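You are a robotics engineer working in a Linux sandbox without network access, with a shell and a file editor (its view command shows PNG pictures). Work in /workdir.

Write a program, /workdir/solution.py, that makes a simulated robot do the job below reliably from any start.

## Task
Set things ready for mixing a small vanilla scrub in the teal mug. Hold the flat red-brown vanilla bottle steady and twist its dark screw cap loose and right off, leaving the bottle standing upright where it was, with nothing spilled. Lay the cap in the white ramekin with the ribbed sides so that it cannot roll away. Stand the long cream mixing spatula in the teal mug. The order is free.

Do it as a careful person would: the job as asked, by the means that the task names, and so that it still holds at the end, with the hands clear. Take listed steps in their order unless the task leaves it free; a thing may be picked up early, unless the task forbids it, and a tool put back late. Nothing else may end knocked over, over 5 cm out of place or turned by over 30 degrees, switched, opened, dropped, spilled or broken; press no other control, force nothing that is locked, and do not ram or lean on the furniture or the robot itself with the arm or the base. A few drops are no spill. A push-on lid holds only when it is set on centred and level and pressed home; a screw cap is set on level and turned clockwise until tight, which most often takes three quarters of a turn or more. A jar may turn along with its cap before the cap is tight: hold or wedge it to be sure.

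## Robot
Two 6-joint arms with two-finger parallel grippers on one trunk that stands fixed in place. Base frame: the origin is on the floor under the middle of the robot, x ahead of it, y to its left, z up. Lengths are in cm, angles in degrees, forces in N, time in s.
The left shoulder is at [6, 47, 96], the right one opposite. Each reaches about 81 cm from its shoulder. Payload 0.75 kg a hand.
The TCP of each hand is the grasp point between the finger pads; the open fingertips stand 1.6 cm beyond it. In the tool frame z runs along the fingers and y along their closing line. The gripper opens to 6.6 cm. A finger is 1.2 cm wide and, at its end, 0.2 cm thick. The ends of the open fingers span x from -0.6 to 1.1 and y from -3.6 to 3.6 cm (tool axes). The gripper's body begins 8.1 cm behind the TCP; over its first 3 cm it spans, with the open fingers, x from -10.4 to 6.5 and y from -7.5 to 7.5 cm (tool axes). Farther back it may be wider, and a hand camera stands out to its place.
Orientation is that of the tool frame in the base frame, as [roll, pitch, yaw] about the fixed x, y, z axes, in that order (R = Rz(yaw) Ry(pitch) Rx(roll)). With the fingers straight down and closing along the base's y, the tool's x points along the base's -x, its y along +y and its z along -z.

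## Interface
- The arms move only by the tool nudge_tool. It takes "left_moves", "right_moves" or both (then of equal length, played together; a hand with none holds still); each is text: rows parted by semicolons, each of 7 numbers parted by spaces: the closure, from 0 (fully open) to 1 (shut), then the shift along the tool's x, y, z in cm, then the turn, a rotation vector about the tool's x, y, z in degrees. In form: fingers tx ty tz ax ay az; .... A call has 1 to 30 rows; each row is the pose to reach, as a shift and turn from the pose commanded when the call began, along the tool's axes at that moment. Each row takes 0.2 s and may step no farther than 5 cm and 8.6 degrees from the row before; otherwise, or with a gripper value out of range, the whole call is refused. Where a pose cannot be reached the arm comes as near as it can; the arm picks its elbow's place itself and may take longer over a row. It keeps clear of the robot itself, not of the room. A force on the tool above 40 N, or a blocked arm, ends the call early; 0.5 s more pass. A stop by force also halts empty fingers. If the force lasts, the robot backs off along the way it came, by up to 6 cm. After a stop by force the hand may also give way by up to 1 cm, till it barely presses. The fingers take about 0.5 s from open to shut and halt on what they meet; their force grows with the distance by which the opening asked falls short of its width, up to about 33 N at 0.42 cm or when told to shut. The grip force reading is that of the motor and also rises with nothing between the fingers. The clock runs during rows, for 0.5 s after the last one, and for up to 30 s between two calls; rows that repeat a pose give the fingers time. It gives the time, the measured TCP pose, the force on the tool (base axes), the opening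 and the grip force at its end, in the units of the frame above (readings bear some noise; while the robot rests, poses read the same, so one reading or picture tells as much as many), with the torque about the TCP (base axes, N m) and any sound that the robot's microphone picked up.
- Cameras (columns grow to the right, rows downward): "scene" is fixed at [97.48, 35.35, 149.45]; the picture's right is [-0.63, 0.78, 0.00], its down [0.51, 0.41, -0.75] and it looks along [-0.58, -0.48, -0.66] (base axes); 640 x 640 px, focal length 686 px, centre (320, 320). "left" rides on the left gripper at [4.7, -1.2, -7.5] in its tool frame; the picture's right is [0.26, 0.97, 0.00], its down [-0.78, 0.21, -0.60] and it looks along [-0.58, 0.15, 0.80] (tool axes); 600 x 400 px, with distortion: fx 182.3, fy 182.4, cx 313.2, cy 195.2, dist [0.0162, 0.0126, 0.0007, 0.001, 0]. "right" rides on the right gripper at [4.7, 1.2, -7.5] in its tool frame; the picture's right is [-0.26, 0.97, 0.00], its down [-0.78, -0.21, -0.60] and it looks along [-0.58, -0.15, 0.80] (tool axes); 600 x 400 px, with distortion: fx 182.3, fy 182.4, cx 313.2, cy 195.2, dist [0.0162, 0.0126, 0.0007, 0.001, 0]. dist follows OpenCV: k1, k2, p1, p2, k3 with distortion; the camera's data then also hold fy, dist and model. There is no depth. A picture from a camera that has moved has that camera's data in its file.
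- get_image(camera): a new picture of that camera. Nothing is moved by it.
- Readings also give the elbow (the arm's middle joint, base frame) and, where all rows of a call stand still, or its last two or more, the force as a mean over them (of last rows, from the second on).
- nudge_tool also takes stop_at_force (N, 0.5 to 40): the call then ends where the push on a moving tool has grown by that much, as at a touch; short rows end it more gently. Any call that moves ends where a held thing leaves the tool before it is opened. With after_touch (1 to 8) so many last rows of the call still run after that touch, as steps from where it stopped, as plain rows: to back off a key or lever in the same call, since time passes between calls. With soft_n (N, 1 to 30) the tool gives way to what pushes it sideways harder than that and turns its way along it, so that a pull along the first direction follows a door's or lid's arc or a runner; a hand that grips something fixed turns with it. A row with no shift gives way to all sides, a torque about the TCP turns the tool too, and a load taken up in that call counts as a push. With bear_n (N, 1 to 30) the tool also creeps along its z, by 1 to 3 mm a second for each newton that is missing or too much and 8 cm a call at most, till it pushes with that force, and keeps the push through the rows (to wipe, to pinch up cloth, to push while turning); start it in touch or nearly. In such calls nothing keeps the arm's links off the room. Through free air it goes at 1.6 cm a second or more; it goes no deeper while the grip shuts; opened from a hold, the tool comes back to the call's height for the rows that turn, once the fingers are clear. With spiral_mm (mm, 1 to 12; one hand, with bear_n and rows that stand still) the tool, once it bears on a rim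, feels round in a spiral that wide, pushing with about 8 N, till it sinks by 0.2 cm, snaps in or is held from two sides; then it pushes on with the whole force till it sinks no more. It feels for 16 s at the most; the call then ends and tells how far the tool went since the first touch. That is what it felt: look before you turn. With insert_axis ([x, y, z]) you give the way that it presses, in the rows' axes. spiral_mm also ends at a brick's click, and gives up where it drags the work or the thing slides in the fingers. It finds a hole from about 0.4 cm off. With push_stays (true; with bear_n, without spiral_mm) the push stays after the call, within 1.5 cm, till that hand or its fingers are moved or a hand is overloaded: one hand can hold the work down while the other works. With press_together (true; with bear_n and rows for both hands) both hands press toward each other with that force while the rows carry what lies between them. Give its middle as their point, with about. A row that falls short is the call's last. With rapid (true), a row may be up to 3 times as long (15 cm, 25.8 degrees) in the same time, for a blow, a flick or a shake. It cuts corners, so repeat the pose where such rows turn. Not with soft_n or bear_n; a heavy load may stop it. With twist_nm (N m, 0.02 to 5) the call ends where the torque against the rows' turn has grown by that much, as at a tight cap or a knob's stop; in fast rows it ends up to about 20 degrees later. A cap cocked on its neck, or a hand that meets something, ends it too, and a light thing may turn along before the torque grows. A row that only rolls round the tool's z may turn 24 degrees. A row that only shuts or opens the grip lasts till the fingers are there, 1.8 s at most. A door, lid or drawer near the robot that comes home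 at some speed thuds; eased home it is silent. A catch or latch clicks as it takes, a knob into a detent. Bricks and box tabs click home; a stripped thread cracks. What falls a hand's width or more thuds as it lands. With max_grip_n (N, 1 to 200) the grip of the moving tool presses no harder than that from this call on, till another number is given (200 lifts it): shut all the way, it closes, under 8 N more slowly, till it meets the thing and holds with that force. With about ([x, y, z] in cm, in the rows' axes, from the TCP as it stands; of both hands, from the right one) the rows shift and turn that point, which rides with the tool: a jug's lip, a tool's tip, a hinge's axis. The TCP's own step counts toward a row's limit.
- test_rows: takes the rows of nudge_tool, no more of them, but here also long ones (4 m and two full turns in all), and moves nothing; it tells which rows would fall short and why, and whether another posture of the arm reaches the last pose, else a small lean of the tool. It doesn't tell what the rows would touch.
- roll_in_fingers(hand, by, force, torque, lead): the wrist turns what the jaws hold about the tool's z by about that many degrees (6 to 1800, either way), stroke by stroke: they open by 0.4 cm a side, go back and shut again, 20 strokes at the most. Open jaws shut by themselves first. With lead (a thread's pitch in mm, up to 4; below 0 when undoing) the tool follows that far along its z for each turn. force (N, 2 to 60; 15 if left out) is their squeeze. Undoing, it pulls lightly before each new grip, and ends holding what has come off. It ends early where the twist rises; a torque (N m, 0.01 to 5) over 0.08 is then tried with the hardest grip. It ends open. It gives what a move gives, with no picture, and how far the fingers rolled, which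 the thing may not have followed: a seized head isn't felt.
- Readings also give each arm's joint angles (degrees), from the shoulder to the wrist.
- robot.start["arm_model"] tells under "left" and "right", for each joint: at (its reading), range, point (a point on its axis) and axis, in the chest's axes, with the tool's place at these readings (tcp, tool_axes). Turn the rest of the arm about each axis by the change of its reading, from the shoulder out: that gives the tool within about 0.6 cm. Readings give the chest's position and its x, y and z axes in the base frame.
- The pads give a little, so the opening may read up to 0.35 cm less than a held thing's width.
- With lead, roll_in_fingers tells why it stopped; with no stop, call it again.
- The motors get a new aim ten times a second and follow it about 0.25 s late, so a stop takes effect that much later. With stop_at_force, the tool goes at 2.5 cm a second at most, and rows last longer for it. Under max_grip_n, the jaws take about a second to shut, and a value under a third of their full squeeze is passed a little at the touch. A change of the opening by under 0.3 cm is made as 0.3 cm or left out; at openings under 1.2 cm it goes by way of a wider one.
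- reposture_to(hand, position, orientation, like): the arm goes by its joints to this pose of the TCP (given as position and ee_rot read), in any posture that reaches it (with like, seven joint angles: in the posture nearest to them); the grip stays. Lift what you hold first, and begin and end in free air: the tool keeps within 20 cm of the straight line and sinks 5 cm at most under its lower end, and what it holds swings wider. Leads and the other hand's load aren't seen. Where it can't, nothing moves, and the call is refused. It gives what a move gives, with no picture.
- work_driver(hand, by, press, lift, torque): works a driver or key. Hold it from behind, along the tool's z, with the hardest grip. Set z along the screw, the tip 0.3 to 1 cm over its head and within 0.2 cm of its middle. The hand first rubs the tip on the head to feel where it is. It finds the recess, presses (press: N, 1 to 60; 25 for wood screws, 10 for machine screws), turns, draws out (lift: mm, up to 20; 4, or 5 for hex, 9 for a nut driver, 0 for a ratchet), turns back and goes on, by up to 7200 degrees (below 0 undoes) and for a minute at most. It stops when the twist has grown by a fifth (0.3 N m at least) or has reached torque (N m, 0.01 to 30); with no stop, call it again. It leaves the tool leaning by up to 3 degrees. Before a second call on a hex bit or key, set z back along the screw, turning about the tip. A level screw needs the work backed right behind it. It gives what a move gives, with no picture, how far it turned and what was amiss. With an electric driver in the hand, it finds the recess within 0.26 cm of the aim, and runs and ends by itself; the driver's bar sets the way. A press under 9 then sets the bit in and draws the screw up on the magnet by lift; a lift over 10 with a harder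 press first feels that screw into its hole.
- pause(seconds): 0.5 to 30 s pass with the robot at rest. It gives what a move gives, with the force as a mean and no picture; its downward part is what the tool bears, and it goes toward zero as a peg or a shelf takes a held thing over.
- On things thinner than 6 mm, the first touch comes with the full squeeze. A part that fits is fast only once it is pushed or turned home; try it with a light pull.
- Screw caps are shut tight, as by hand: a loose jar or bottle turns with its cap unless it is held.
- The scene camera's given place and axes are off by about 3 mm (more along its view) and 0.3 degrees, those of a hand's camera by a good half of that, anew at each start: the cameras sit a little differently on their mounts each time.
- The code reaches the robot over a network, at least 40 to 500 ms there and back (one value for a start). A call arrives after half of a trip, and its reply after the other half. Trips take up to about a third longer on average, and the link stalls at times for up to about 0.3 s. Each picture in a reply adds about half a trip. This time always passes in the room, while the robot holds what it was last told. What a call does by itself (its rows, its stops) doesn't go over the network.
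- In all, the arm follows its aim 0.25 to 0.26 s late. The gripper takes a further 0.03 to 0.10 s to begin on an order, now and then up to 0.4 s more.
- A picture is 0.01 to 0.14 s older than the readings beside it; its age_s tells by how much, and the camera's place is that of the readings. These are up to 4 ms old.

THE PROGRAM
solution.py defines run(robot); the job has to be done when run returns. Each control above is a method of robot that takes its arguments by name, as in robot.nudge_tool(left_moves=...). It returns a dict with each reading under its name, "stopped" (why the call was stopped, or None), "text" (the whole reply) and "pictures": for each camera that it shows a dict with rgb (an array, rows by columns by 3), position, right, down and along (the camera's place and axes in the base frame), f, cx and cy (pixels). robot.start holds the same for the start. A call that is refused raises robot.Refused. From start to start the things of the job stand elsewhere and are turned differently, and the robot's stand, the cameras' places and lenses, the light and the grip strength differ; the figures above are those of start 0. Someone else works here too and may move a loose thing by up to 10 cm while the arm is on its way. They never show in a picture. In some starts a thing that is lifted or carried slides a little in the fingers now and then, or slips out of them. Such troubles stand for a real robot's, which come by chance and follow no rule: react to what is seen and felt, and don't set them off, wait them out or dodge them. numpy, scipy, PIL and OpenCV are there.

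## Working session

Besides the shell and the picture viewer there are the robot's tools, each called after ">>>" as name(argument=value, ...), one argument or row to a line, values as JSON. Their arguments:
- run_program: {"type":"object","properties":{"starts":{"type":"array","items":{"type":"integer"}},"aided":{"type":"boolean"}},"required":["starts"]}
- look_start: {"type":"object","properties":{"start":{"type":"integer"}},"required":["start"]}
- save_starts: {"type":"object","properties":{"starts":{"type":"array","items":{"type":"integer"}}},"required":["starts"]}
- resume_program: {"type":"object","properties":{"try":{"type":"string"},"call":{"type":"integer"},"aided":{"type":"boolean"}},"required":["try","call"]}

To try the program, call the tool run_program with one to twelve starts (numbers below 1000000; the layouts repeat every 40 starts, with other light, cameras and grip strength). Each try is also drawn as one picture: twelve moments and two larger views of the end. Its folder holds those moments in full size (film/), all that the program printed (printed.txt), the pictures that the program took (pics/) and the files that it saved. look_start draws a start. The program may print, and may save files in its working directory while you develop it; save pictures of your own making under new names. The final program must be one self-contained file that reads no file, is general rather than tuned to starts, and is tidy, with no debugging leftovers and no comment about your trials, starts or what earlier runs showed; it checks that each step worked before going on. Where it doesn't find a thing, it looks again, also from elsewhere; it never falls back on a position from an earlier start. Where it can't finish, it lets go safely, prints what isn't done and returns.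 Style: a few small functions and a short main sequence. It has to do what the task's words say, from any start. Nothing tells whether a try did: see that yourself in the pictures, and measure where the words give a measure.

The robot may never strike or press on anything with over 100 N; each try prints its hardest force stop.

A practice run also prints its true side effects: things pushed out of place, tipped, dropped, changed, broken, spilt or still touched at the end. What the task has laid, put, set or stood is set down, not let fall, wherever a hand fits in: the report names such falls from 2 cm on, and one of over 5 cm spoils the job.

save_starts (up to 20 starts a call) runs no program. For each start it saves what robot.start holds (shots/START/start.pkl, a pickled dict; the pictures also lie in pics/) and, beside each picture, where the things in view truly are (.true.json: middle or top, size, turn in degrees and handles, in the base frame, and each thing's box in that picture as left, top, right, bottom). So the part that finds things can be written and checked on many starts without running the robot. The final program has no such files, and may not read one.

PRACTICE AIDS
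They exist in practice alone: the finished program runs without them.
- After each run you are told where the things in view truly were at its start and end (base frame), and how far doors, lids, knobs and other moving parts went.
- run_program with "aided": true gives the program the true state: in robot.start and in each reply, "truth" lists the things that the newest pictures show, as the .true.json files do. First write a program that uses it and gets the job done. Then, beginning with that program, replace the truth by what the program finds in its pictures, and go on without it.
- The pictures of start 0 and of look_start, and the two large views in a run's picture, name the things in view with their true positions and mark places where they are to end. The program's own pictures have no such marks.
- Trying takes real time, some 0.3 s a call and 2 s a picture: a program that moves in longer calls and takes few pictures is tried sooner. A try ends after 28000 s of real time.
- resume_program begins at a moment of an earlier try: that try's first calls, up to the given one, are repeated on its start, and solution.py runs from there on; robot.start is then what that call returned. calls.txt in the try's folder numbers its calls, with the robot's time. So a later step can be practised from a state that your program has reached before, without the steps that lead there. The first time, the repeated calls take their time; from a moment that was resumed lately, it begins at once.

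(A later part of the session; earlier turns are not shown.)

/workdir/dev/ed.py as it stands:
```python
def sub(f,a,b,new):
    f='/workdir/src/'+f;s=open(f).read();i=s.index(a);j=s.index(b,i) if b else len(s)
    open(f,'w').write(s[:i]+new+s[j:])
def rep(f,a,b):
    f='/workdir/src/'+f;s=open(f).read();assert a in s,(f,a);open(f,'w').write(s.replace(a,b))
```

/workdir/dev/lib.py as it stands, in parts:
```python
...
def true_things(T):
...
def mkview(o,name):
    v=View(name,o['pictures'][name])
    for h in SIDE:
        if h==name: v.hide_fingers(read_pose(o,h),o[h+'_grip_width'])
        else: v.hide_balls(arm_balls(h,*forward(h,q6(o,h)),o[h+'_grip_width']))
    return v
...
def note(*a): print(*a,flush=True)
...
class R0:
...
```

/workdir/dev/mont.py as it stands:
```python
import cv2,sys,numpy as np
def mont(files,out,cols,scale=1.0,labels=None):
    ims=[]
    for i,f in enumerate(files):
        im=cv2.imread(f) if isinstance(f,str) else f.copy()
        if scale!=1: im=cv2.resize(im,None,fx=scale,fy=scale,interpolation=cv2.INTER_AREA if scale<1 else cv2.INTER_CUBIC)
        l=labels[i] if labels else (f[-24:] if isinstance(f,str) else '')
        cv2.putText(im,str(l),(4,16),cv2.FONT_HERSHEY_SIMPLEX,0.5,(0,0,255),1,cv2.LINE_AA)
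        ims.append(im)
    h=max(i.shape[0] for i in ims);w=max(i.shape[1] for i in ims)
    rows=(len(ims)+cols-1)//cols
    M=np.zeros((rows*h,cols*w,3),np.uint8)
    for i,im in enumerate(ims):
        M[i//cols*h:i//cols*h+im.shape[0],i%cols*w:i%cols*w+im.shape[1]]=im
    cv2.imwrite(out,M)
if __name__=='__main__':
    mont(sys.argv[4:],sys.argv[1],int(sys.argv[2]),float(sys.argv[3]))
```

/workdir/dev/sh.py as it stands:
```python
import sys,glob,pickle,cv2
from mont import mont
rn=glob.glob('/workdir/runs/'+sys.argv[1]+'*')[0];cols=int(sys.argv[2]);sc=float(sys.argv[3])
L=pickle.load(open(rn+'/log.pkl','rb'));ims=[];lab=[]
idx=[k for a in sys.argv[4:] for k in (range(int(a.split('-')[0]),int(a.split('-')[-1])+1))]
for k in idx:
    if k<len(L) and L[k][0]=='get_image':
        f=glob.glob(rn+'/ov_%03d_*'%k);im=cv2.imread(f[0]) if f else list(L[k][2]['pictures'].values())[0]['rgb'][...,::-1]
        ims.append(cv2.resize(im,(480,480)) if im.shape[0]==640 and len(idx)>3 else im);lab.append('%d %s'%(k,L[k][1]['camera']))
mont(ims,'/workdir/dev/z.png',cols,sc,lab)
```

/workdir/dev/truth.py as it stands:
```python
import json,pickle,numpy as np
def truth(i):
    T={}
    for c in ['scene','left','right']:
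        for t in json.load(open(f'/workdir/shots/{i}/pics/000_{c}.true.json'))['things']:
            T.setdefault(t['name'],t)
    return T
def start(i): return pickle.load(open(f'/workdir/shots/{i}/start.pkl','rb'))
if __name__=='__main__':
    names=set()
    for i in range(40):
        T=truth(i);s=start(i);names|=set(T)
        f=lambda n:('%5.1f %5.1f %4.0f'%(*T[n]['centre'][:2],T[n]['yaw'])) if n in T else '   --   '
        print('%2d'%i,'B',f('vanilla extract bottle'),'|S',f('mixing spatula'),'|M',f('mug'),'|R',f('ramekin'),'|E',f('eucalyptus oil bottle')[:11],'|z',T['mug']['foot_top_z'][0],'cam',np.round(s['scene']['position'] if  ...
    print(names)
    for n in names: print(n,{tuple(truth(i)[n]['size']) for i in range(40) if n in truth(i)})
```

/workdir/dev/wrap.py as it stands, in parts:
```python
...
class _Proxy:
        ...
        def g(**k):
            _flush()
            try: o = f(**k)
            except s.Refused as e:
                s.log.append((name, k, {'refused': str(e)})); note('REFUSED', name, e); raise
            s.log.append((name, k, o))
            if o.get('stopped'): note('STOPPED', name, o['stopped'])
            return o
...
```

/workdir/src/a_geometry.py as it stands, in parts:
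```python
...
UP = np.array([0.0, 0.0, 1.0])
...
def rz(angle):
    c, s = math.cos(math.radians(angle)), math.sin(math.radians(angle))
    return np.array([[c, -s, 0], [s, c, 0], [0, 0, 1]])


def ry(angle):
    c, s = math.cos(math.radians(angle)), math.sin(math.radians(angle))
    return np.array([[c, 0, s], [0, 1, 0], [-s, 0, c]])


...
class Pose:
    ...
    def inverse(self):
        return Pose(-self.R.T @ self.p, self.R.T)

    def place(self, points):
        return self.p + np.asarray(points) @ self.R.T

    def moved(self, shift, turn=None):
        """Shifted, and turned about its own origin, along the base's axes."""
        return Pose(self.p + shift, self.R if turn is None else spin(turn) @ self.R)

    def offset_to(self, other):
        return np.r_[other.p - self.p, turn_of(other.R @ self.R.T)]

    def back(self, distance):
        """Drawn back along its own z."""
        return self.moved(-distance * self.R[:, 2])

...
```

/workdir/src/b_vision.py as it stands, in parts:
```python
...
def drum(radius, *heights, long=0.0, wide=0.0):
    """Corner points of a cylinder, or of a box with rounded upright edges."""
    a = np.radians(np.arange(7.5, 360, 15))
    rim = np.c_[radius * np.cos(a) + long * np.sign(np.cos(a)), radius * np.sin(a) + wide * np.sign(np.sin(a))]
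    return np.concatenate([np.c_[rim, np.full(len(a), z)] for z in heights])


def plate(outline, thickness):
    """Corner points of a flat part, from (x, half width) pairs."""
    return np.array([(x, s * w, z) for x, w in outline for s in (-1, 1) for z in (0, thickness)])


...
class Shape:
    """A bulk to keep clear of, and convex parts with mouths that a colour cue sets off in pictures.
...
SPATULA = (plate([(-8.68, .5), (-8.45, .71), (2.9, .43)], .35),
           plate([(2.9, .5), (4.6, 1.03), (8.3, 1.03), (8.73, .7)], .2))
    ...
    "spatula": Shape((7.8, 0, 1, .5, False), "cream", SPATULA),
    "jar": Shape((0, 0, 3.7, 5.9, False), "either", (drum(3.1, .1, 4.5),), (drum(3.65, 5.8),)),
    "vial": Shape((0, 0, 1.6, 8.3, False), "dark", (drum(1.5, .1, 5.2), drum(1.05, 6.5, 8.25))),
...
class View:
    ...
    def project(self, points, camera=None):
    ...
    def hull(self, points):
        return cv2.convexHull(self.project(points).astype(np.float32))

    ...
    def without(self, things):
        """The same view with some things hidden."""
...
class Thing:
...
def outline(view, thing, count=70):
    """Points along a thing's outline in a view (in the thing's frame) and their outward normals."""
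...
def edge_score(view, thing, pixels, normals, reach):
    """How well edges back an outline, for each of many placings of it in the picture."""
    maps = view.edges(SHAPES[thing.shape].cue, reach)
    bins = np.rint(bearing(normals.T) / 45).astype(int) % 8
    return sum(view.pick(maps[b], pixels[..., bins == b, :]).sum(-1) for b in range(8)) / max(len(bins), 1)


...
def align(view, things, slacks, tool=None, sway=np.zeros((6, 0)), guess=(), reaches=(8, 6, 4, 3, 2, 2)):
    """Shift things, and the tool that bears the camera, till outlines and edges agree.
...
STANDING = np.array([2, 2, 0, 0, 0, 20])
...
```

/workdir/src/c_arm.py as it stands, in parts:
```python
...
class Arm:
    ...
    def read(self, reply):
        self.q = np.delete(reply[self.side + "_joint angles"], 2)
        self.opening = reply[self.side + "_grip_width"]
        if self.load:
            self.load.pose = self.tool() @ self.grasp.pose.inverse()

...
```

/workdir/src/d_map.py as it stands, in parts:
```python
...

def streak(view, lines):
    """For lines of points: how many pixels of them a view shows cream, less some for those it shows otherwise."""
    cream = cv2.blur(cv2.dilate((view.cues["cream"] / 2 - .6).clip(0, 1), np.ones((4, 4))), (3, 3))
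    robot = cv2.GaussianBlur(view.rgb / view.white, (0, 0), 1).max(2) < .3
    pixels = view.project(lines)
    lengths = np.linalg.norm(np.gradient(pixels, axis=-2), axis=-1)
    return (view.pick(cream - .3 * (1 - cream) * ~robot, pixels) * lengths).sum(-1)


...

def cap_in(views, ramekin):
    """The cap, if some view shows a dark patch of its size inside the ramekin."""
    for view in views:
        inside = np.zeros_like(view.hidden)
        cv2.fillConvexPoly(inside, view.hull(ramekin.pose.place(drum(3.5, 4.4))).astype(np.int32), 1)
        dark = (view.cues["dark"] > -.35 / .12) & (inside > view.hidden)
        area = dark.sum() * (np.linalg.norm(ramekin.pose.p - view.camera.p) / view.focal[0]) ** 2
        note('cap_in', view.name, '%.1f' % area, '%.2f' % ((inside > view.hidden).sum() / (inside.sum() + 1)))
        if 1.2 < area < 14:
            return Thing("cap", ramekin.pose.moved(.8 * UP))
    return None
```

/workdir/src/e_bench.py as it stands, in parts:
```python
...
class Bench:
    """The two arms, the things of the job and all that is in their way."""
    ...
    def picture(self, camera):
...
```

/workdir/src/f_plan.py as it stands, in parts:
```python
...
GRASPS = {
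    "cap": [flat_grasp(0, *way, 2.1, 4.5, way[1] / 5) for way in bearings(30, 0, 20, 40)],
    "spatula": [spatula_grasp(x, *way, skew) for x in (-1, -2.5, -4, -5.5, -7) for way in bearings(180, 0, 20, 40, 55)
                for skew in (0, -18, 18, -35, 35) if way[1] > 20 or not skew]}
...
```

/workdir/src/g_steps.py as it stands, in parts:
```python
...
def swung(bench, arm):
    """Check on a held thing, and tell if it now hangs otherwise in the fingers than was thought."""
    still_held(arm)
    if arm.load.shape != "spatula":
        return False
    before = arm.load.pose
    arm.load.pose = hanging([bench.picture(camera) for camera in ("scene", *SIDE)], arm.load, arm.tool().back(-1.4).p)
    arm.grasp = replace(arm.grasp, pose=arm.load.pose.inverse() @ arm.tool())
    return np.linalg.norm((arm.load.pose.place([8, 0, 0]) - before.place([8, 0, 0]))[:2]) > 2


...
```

View /workdir/dev/z.png

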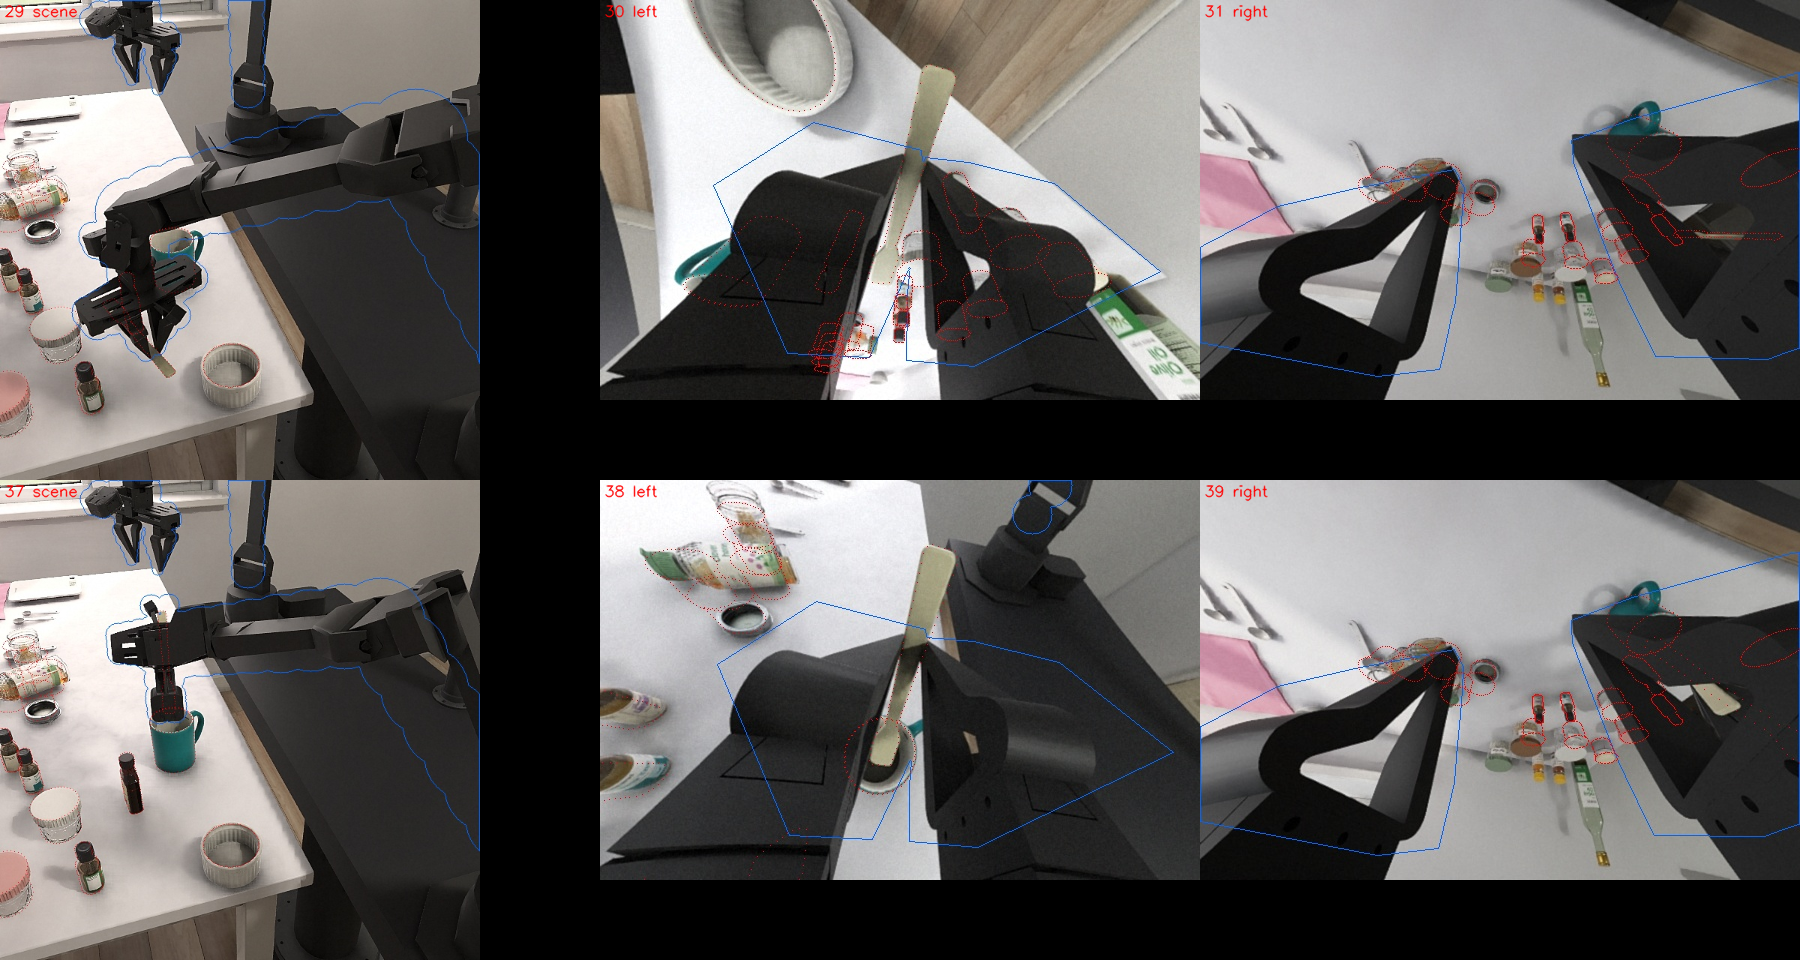

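```bash
cd /workdir/dev; python - <<'E'
from ed import *
sub('d_map.py','def streak(view, lines):','def cap_in(views, ramekin):','''def cream_cover(view, parts, poses):
    """For each pose of some parts: how many pixels of their shadow are cream, less those that clearly are not."""
    cream = cv2.dilate((view.cues["cream"] / 2 - .6).clip(0, 1), np.ones((4, 4)))
    smooth = cv2.GaussianBlur(view.rgb, (0, 0), 1)
    unclear = ((smooth / view.white).max(2) < .3) | (smooth.min(2) > 245)
    worth, scores = (cream - (1 - cream) * np.where(unclear, .1, .7)).astype(np.float32), []
    for pose in poses:
        shadow = np.zeros_like(view.hidden)
        for points in (pose.place(part) for part in parts):
            if ((points - view.camera.p) @ view.camera.R[:, 2]).min() > 1:
                cv2.fillConvexPoly(shadow, np.rint(view.hull(points)).astype(np.int32), 1)
        scores.append(worth[shadow > 0].sum())
    return np.array(scores)


def hanging(views, spatula, tool):
    """The pose of the held spatula, which may have swung about the fingertips or slid through them."""
    pinch = spatula.pose.inverse().place(tool.back(-1.4).p)[0] * np.eye(3)[0]
    changes = np.array([(0, 0), *itertools.product(range(-90, 91, 6), (-2, -1, 0, 1, 2, 3.5))])
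    poses = [spatula.pose @ Pose(pinch + ry(swing) @ ([slide, 0, 0] - pinch), ry(swing)) for swing, slide in changes]
    scores = sum(cream_cover(view, SPATULA, poses) for view in views)
    scores[[tool.inverse().place(pose.place([8.7, 0, 0]))[2] < -8 for pose in poses]] = 0
    best = (scores - abs(changes) @ [4, 40]).argmax()
    note('hanging', changes[best], *[np.array([cream_cover(view, SPATULA, [poses[k]])[0] for view in views]).round() for k in (0, best)])
    return poses[best if scores[best] > max(1.15 * scores[0], 0) + 250 else 0]


def spatula_in(views, mug):
    """The spatula, if the views show its handle standing out of the mug."""
    poses = []
    for heading, lean in itertools.product(range(0, 360, 6), (15, 22, 30, 38)):
        axes = rz(heading) @ ry(90 + lean)
        poses.append(Pose(mug.pose.p + rz(heading) @ [3.4, 0, 9.6] + (8.5 / axes[2, 0] + 8.7) * -axes[:, 0], axes))
    scores = [cream_cover(view, [plate([(-8.6, .7), (-3, .55)], .35)], poses)
              * (np.linalg.norm(mug.pose.p + 11 * UP - view.camera.p) / view.focal[0]) ** 2 for view in views]
    best = np.clip(scores, -1, 5).sum(0).argmax()
    note('spatula_in', best // 4 * 6, best % 4, np.array(scores)[:, best])
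    return Thing("spatula", poses[best]) if np.clip(scores, -1, 5).sum(0)[best] > 1.5 else None


''')
rep('g_steps.py','arm.load, arm.tool().back(-1.4).p)','arm.load, arm.tool())')
E
cat > replay.py <<'E'
"""Replay a recorded run's calls through stubs: gives a Bench-like state at image calls (arm errors from the notes)."""
from lib import *
import re
def load(rn):
    rn=sorted(glob.glob('/workdir/runs/'+rn+'*'))[0]
    return pickle.load(open(rn+'/log.pkl','rb')),open(rn+'/notes.txt').read().splitlines()
def state(L,N,k):
    b=Bench(R0(L[0][2]))
    for line in N:
        m=re.match(r'\[(\d+)\] look (\w+) \S+ \S+ \S+ \[(.*?)\]',line)
        if m and int(m[1])<=k: b.arms[m[2]].error=np.array(m[3].split(),float)
    o=next(o for n,kw,o in L[k::-1] if 'left_joint angles' in o)
    for a in b.arms.values(): a.read(o)
    return b
def view(b,L,k):
    class R:
        def get_image(s,camera): return L[k][2]
    b.robot=R();return b.picture(L[k][1]['camera'])
E
cat > h1.py <<'E'
from replay import *
import lib
for rn in sys.argv[1:]:
    L,N=load(rn)
    took=None
    for line in N:
        k=int(re.match(r'\[(\d+)\]',line)[1]) if line[0]=='[' else 0
        if ' look ' in line and 'spatula' in line: side=line.split()[2]
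        if 'took spatula' in line:
            b=state(L,N,k);T=true_things(truth(int(rn.split('start')[1])%40))['spatula']
            tool=b.arms[side].tool();g=T.pose.inverse()@tool
            x=round(g.p[0]*2)/2
            G=min([q for q in GRASPS['spatula'] if not q.square],key=lambda q:np.linalg.norm(q.pose.offset_to(g)*[1,.2,.2,.1,.1,.1])).pose
        if 'hanging' in line:
            b=state(L,N,k);V=[view(b,L,j) for j in (k-2,k-1,k)];tool=b.arms[side].tool();true=tool@G.inverse()
            pinch=true.inverse().place(tool.back(-1.4).p)[0]*np.eye(3)[0]
            print(rn,k,end=' ');hanging(V,Thing('spatula',true),tool);out=[]
            lib.note=lambda *a:0
            for sw,sl in[(15,0),(-15,0),(30,0),(-30,0),(60,0),(-60,0),(0,-2),(45,-2)]:
                p=true@Pose(pinch+ry(sw)@([sl,0,0]-pinch),ry(sw))
                r=hanging(V,Thing('spatula',p),tool);out.append('%.1f'%np.linalg.norm(r.place([8,0,0])-true.place([8,0,0])))
            lib.note=note;print('     tip err',*out)
E
time python h1.py 017_start8 017_start36 018_start8 018_start36
```

```text
017_start8 34 hanging [0. 0.] [1179. 5500. -136.] [1179. 5500. -136.]
     tip err 0.6 0.6 0.1 0.1 0.2 0.2 0.0 0.5
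017_start8 43 hanging [0. 0.] [1678. 5333.  489.] [1678. 5333.  489.]
     tip err 1.2 1.2 1.0 1.0 0.9 0.2 2.0 1.2
017_start36 33 hanging [0. 0.] [ 612. 5295.   13.] [ 612. 5295.   13.]
     tip err 0.6 0.6 0.1 0.1 0.2 0.2 0.0 0.7
017_start36 41 hanging [-6.  0.] [  73. 5037.  108.] [  70. 5275.   98.]
     tip err 1.9 3.1 1.3 1.3 1.4 1.4 1.3 0.7
018_start8 31 hanging [0. 0.] [1226. 5316. -138.] [1226. 5316. -138.]
     tip err 0.6 0.6 0.1 0.1 0.2 0.2 0.0 0.7
018_start8 40 hanging [0. 0.] [1752. 5335.  461.] [1752. 5335.  461.]
     tip err 0.6 0.6 0.1 0.1 0.2 0.2 0.0 0.7
018_start36 31 hanging [0. 0.] [ 623. 5311.    4.] [ 623. 5311.    4.]
     tip err 0.6 3.1 1.3 0.1 0.2 0.2 0.0 0.7
018_start36 39 hanging [-6.  0.] [  70. 5218.  201.] [  71. 5282.  166.]
     tip err 0.6 3.1 1.3 1.3 0.2 1.4 1.3 0.7
real	0m26.345s
user	0m26.058s
sys	0m0.404s
```

```bash
cd /workdir/dev; sed -i 's/max(1.15 \* scores\[0\], 0) + 250/max(1.06 * scores[0], 0) + 200/' ../src/d_map.py; cat > h2.py <<'E'
from replay import *
import lib
out=[]
lib.note=lambda *a: out.append('%.1f'%np.clip(a[-1],-1,5).sum())
for i in range(40):
    st=start(i);T=true_things(truth(i))
    if 'mug' in T:
        v=mkview(st,'scene');align(v,[T['mug']],[STANDING]);spatula_in([v],T['mug'])
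print(*out)
for rn in sys.argv[1:]:
    L,N=load(rn);mug=true_things(truth(int(rn.split('start')[1])%40))['mug'];out=[]
    ks=[k for k,l in enumerate(L) if l[0]=='get_image']
    for k in ks:
        b=state(L,N,max(k,25)) if k<25 else state(L,N,k)
        o=next(o for n,kw,o in L[k::-1] if 'left_joint angles' in o)
        for a in b.arms.values(): a.read(o)
        v=view(b,L,k);m=replace(mug);align(v,[m],[STANDING*.4]);out.append('%d%s:'%(k,v.name[0]));spatula_in([v],m)
    print(rn,''.join(x if x[-1]==':' else x+' ' for x in out))
E
time python h2.py 017_start8 017_start36
```

```text
2.3 0.6 0.0 0.2 0.8 1.3 2.7 2.2 5.0 4.7 4.5 5.0 2.5 4.3 0.5 4.6 0.9 1.4 1.6 0.2 0.6 3.2 3.4 2.9 2.8 5.0 0.1 1.4 3.6 5.0 5.0 4.0 0.5 0.7 -0.2 4.5 5.0 4.7 5.0 1.4
017_start8 3s:4.0 5l:5.0 7l:-0.3 9l:5.0 12r:3.1 14r:0.0 16r:-1.0 20s:4.3 21l:-0.3 23l:0.0 28l:0.0 32s:4.0 33l:-0.8 34r:5.0 39s:5.0 40l:5.0 41s:5.0 42l:5.0 43r:5.0 50l:5.0 51s:5.0 55l:5.0 56s:5.0 62s:5.0 63l:4.3 65l:1.0 67l:1.1 72r:5.0 74r:0.0 76r:0.0 158s:5.0 160l:5.0 162l:-0.3 164l:5.0 167r:5.0 169r:5.0 171r:5.0 178s:5.0 179l:3.0 181l:1.6 183l:1.1 188r:5.0 190r:5.0 192r:0.7 199s:5.0 200l:-0.3 201r:0.0 208s:-0.2 209r:0.0 213r:0.0 214s:3.7 218r:0.0 219s:-0.2 235s:5.0 
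017_start36 3s:5.0 5l:5.0 7l:5.0 9l:3.7 12r:0.0 14r:0.0 16r:0.0 20s:-0.2 21l:0.0 23l:0.0 27l:0.0 31s:4.8 32l:-1.0 33r:-0.2 37s:3.6 38l:5.0 39s:3.5 40l:5.0 41r:0.5 45l:5.0 46s:4.0 50l:5.0 51s:4.3 59s:5.0 60l:-0.6 62l:-0.5 64l:-0.5 70r:0.0 72r:0.0 74r:0.0 134s:5.0 135l:-0.5 136r:0.0 149s:5.0 150r:0.0 154r:0.0 155s:5.0 159r:0.0 160s:5.0 165s:5.0 
real	0m13.396s
user	0m13.168s
sys	0m0.380s
```

```bash
cd /workdir/dev; python - <<'E'
from ed import *
sub('d_map.py','def spatula_in(views, mug):','def cap_in(views, ramekin):','''def spatula_in(views, mug):
    """The spatula, if some view shows its handle standing out of the mug."""
    views, found = [view.without([mug]) for view in views], []
    for heading, lean in itertools.product(range(0, 360, 8), (15, 22, 30, 38)):
        axes = rz(heading) @ ry(90 + lean)
        end = Thing("end", Pose(mug.pose.p + rz(heading) @ [3.4, 0, 9.6] - (8.5 / axes[2, 0] + 8.7) * axes[:, 0], axes))
        for view in views:
            points, normals = outline(view, end, 30)
            pixels = view.project(end.pose.place(points))
            if np.ptp(pixels, axis=0).max() > 25:
                found.append((edge_score(view, end, pixels, normals, 3), end.pose))
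    score, pose = max(found, key=lambda option: option[0], default=(0, None))
    note('spatula_in', score)
    return Thing("spatula", pose) if score > .55 else None


''')
rep('b_vision.py','''    "jar": Shape''','''    "end": Shape((), "cream", (plate([(-8.68, .5), (-8.45, .71), (-4, .6)], .35),)),
    "jar": Shape''')
E
sed -i "s/'%.1f'%np.clip(a\[-1\],-1,5).sum()/'%d'%(100*a[-1])/" h2.py; time python h2.py 017_start8 017_start36
```

```text
27 4 16 23 10 20 56 19 29 54 0 5 49 47 17 47 2 17 14 5 9 21 52 19 8 31 13 44 51 3 8 30 10 8 3 18 5 35 23 10Traceback (most recent call last):
  File "/workdir/dev/h2.py", line 17, in <module>
    v=view(b,L,k);m=replace(mug);align(v,[m],[STANDING*.4]);out.append('%d%s:'%(k,v.name[0]));spatula_in([v],m)
                                                                                              ~~~~~~~~~~^^^^^^^
  File "/workdir/src/d_map.py", line 125, in spatula_in
    if np.ptp(pixels, axis=0).max() > 25:
       ~~~~~~^^^^^^^^^^^^^^^^
    return _methods._ptp(a, axis=axis, out=out, **kwargs)
           ~~~~~~~~~~~~~^^^^^^^^^^^^^^^^^^^^^^^^^^^^^^^^^
    umr_maximum(a, axis, None, out, keepdims),
    ~~~~~~~~~~~^^^^^^^^^^^^^^^^^^^^^^^^^^^^^^
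ValueError: zero-size array to reduction operation maximum which has no identity

real	0m9.065s
user	0m8.669s
sys	0m0.592s
```

```bash
cd /workdir/dev; sed -i 's/if np.ptp(pixels, axis=0).max() > 25:/if len(pixels) and np.ptp(pixels, axis=0).max() > 25:/' ../src/d_map.py; time python h2.py 017_start8 017_start36 | tail -2
```

```text
017_start8 3s:24 5l:0 7l:4 9l:18 12r:16 14r:13 16r:21 20s:32 21l:15 23l:0 28l:0 32s:28 33l:25 34r:24 39s:40 40l:7 41s:38 42l:9 43r:17 50l:69 51s:77 55l:91 56s:88 62s:88 63l:80 65l:46 67l:23 72r:15 74r:9 76r:12 158s:87 160l:62 162l:0 164l:90 167r:87 169r:33 171r:90 178s:85 179l:82 181l:51 183l:47 188r:35 190r:19 192r:18 199s:72 200l:45 201r:5 208s:30 209r:9 213r:0 214s:66 218r:3 219s:27 235s:89 
017_start36 3s:3 5l:3 7l:10 9l:10 12r:16 14r:17 16r:22 20s:1 21l:11 23l:0 27l:0 31s:0 32l:28 33r:0 37s:5 38l:15 39s:9 40l:17 41r:0 45l:35 46s:6 50l:92 51s:4 59s:92 60l:27 62l:17 64l:13 70r:9 72r:4 74r:7 134s:90 135l:22 136r:4 149s:91 150r:0 154r:0 155s:90 159r:0 160s:90 165s:90 
real	0m17.824s
user	0m17.077s
sys	0m0.947s
```

```bash
cd /workdir/dev; sed -i 's/if score > .55 else None/if score > .65 else None/' ../src/d_map.py; python sh.py 018_start8 3 1 134-146 | tail -1
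```

```text
(no output)
```

View /workdir/dev/z.png

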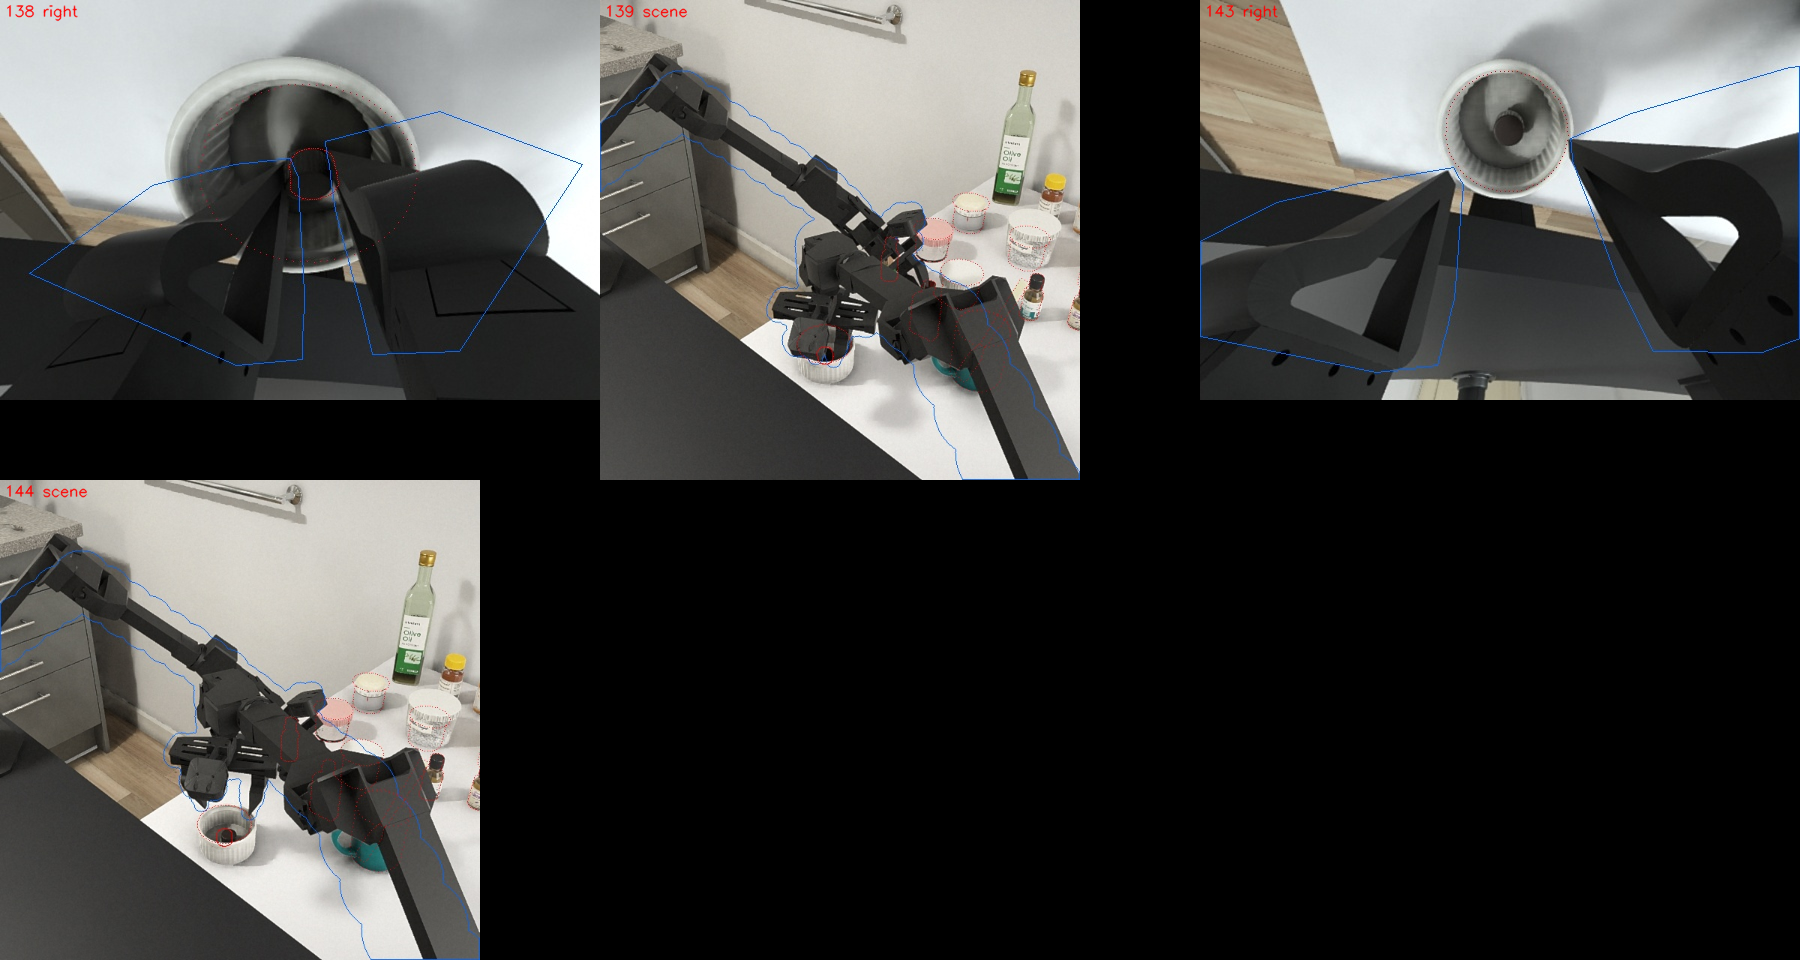

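```bash
cd /workdir/dev; python - <<'E'
from ed import *
sub('d_map.py','def cap_in(views, ramekin):',None,'''def cap_in(views, ramekin):
    """The cap, if some view shows a patch of its size inside the ramekin that is darker than all round it."""
    for view in views:
        inside = np.zeros_like(view.hidden)
        cv2.fillConvexPoly(inside, view.hull(ramekin.pose.place(drum(3.7, 4.4))).astype(np.int32), 1)
        scale = view.focal[0] / np.linalg.norm(ramekin.pose.p - view.camera.p)
        small, large = (cv2.getStructuringElement(cv2.MORPH_ELLIPSE, (int(size * scale) + 1,) * 2) for size in (1, 3.6))
        light = np.log(cv2.blur(view.rgb[..., 1], (3, 3)) + 10)
        patch = cv2.erode(cv2.morphologyEx(light, cv2.MORPH_BLACKHAT, large) * (inside > view.hidden), small)
        note('cap_in', view.name, patch.max())
        if patch.max() > .5:
            return Thing("cap", ramekin.pose.moved(.8 * UP))
    return None
''')
E
sed "s/'mug'/'ramekin'/g; s/spatula_in/cap_in/g" h2.py > h3.py; time python h3.py 017_start8 017_start36 018_start8
```

```text
59 56 59 64 53 59 28 41 54 43 69 71 46 56 64 58 75 60 64 58 67 60 43 54 63 54 56 39 46 50 22 68 38 55 47 63 69 29 57 64
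017_start8 3s:54 5l:60 7l:35 9l:0 12r:59 14r:27 16r:33 20s:55 21l:28 23l:47 28l:0 32s:55 33l:30 34r:0 39s:48 40l:0 41s:48 42l:0 43r:0 50l:0 51s:48 55l:0 56s:0 62s:55 63l:12 65l:0 67l:0 72r:31 74r:36 76r:18 158s:55 160l:69 162l:26 164l:0 167r:53 169r:29 171r:28 178s:54 179l:0 181l:0 183l:0 188r:39 190r:37 192r:31 199s:57 200l:0 201r:0 208s:55 209r:132 213r:109 214s:22 218r:78 219s:112 235s:101 
017_start36 3s:60 5l:53 7l:45 9l:0 12r:32 14r:36 16r:28 20s:78 21l:31 23l:35 27l:14 31s:75 32l:34 33r:0 37s:72 38l:0 39s:71 40l:0 41r:0 45l:0 46s:72 50l:0 51s:75 59s:79 60l:0 62l:0 64l:0 70r:41 72r:46 74r:0 134s:82 135l:0 136r:0 149s:66 150r:40 154r:63 155s:0 159r:158 160s:146 165s:170 
018_start8 3s:53 5l:62 7l:46 9l:0 12r:55 14r:27 16r:33 20s:55 21l:29 23l:54 25l:0 29s:54 30l:33 31r:0 36s:47 37l:0 38s:47 39l:0 40r:0 44l:0 45s:47 49l:0 50s:0 56s:55 57l:13 59l:0 63l:0 70r:31 72r:36 74r:22 123s:57 124l:0 125r:0 130s:56 131r:61 138r:85 139s:0 143r:105 144s:98 153s:92 
real	0m8.922s
user	0m8.706s
sys	0m0.416s
```

```bash
cd /workdir/dev; python - <<'E'
from ed import *
sub('d_map.py','def cap_in(views, ramekin):',None,'''def cap_in(views, ramekin):
    """The cap, if some view shows a dark patch of its size inside the ramekin, with lighter ground all round."""
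    for view in views:
        inside = np.zeros_like(view.hidden)
        cv2.fillConvexPoly(inside, view.hull(ramekin.pose.place(drum(3.7, 4.4))).astype(np.int32), 1)
        scale = view.focal[0] / np.linalg.norm(ramekin.pose.p - view.camera.p)
        small, large = (cv2.getStructuringElement(cv2.MORPH_ELLIPSE, (int(size * scale) + 1,) * 2) for size in (1, 3.6))
        light = cv2.blur(view.rgb[..., 1], (3, 3)) / view.white[1] + .04
        contrast = np.log(cv2.morphologyEx(light, cv2.MORPH_CLOSE, large).clip(0, .5) / light)
        patch = cv2.erode((contrast * (inside > view.hidden)).astype(np.float32), small)
        note('cap_in', view.name, patch.max())
        if patch.max() > .5:
            return Thing("cap", ramekin.pose.moved(.8 * UP))
    return None
''')
E
time python h3.py 017_start8 017_start36 018_start8
```

```text
45 25 16 22 3 22 29 0 0 34 36 34 3 30 33 30 29 29 24 9 33 14 9 29 38 55 20 14 35 49 0 36 34 17 20 31 58 0 43 22
017_start8 3s:0 5l:47 7l:0 9l:0 12r:35 14r:0 16r:33 20s:0 21l:29 23l:0 28l:0 32s:0 33l:31 34r:0 39s:14 40l:0 41s:15 42l:0 43r:0 50l:0 51s:37 55l:0 56s:0 62s:0 63l:0 65l:0 67l:0 72r:8 74r:2 76r:0 158s:0 160l:47 162l:0 164l:0 167r:24 169r:5 171r:28 178s:0 179l:0 181l:0 183l:0 188r:23 190r:5 192r:0 199s:2 200l:0 201r:0 208s:22 209r:114 213r:108 214s:6 218r:76 219s:79 235s:70 
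017_start36 3s:60 5l:33 7l:13 9l:0 12r:30 14r:35 16r:29 20s:58 21l:31 23l:29 27l:0 31s:47 32l:33 33r:0 37s:54 38l:0 39s:53 40l:0 41r:0 45l:0 46s:58 50l:0 51s:55 59s:61 60l:0 62l:0 64l:0 70r:30 72r:38 74r:0 134s:55 135l:0 136r:0 149s:66 150r:25 154r:67 155s:0 159r:160 160s:151 165s:175 
018_start8 3s:0 5l:47 7l:0 9l:0 12r:36 14r:0 16r:33 20s:0 21l:29 23l:9 25l:0 29s:0 30l:33 31r:0 36s:16 37l:0 38s:17 39l:0 40r:0 44l:0 45s:35 49l:0 50s:0 56s:0 57l:0 59l:0 63l:0 70r:9 72r:5 74r:0 123s:2 124l:0 125r:0 130s:1 131r:40 138r:79 139s:0 143r:89 144s:78 153s:72 
real	0m8.795s
user	0m8.601s
sys	0m0.392s
```

```bash
cd /workdir/dev; cat > h4.py <<'E'
from replay import *
ims=[];lab=[]
for rn,ks in [('017_start8',[3,5,12,160,218,219,235]),('017_start36',[3,5,59,159,160,165]),('018_start8',[143,144,153])]:
    L,N=load(rn);r=true_things(truth(int(rn.split('start')[1])%40))['ramekin']
    for k in ks:
        b=state(L,N,max(k,25));o=next(o for n,kw,o in L[k::-1] if 'left_joint angles' in o)
        for a in b.arms.values(): a.read(o)
        v=view(b,L,k);u=v.project(r.pose.p+3*UP);s=v.focal[0]/np.linalg.norm(r.pose.p-v.camera.p)*12
        c=cv2.getRectSubPix(v.rgb,(int(s),int(s)),tuple(map(float,u)))/v.white*230
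        ims.append(cv2.resize(c.clip(0,255)[...,::-1].astype(np.uint8),(200,200),interpolation=cv2.INTER_CUBIC));lab.append('%s %d'%(rn[2:3]+rn[9:],k))
mont(ims,'z.png',8,1,lab)
E
python h4.py
```

```text
(no output)
```

View /workdir/dev/z.png

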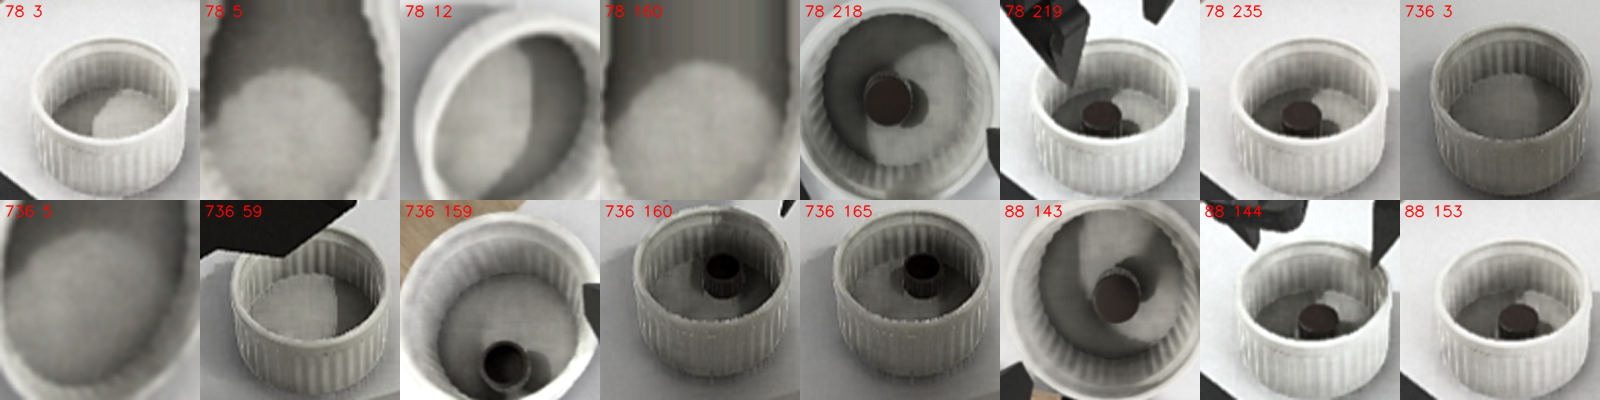

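```bash
cd /workdir/dev; python - <<'E'
from ed import *
sub('d_map.py','def cap_in(views, ramekin):',None,'''def cap_in(views, ramekin):
    """The cap, if some view shows a patch of its size in the ramekin that is darker and redder than all round it."""
    for view in views:
        inside = np.zeros_like(view.hidden)
        cv2.fillConvexPoly(inside, view.hull(ramekin.pose.place(drum(3.7, 4.4))).astype(np.int32), 1)
        scale = view.focal[0] / np.linalg.norm(ramekin.pose.p - view.camera.p)
        small, large = (cv2.getStructuringElement(cv2.MORPH_ELLIPSE, (int(size * scale) + 1,) * 2) for size in (1, 3.6))
        red, green, _ = np.moveaxis(np.log(cv2.blur(view.rgb, (3, 3)) / view.white + .04), 2, 0)
        likeness = cv2.morphologyEx(green, cv2.MORPH_BLACKHAT, large) + 5 * (red - green)
        note('cap_in', view.name, cv2.erode(likeness * (inside > view.hidden), small).max())
        if cv2.erode(likeness * (inside > view.hidden), small).max() > 1.1:
            return Thing("cap", ramekin.pose.moved(.8 * UP))
    return None
''')
E
time python h3.py 017_start8 017_start36 018_start8
```

```text
73 68 70 74 49 68 39 52 60 46 80 81 49 67 76 61 86 57 76 61 80 66 55 65 74 65 82 44 56 53 30 82 42 61 80 74 80 33 61 65
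017_start8 3s:64 5l:75 7l:48 9l:0 12r:68 14r:31 16r:41 20s:66 21l:39 23l:48 28l:0 32s:64 33l:42 34r:0 39s:56 40l:0 41s:55 42l:0 43r:0 50l:0 51s:54 55l:0 56s:0 62s:65 63l:15 65l:0 67l:0 72r:24 74r:31 76r:7 158s:63 160l:82 162l:35 164l:0 167r:60 169r:37 171r:33 178s:62 179l:0 181l:0 183l:0 188r:36 190r:21 192r:23 199s:66 200l:0 201r:0 208s:59 209r:171 213r:139 214s:22 218r:121 219s:177 235s:162 
017_start36 3s:69 5l:61 7l:49 9l:0 12r:46 14r:43 16r:39 20s:93 21l:35 23l:38 27l:16 31s:92 32l:39 33r:0 37s:82 38l:0 39s:84 40l:0 41r:0 45l:0 46s:90 50l:0 51s:88 59s:91 60l:0 62l:0 64l:0 70r:51 72r:47 74r:0 134s:98 135l:0 136r:0 149s:75 150r:63 154r:68 155s:0 159r:181 160s:198 165s:212 
018_start8 3s:63 5l:76 7l:61 9l:0 12r:60 14r:33 16r:42 20s:66 21l:38 23l:59 25l:0 29s:63 30l:39 31r:0 36s:56 37l:0 38s:55 39l:0 40r:0 44l:0 45s:52 49l:0 50s:0 56s:62 57l:17 59l:0 63l:0 70r:25 72r:28 74r:14 123s:65 124l:0 125r:0 130s:58 131r:69 138r:90 139s:0 143r:156 144s:157 153s:157 
real	0m10.676s
user	0m10.117s
sys	0m0.457s
```

```bash
cd /workdir/dev; cat top.py; python top.py 28 32 39 29 | tail -3
```

```text
from lib import *
ims=[]
for i in map(int,sys.argv[1:]):
    b=true_bench(i);S=5
    X,Y=np.mgrid[85:10:-1/S,55:-55:-1/S];P=np.stack([X,Y,np.full_like(X,76.3)],-1)
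    im=np.zeros(X.shape+(3,),np.uint8)+120
    d=ndimage.map_coordinates(b.depth,[X-20,Y+55],order=1);im[d>0]=255
    for t in b.obstacles():
        if t is not TABLE_TOP: im[gaps([t],P,True)<0]={'mug':(150,150,0),'handle':(150,150,0),'capped':(0,0,150),'spatula':(0,200,200),'ramekin':(200,0,200)}.get(t.shape,(60,60,60))
    tip=b.things['spatula'].pose.place([8,0,0]);cv2.circle(im,(int((55-tip[1])*S),int((85-tip[0])*S)),5,(0,0,255),-1)
    for h in SIDE: im[abs(np.hypot(X-6,Y-shoulder(h)[1])-57)<.1]=(0,150,0);im[abs(np.hypot(X-6,Y-shoulder(h)[1])-70)<.1]=(0,0,200)
    ims.append(im)
mont(ims,'z.png',3,.85,sys.argv[1:])
```

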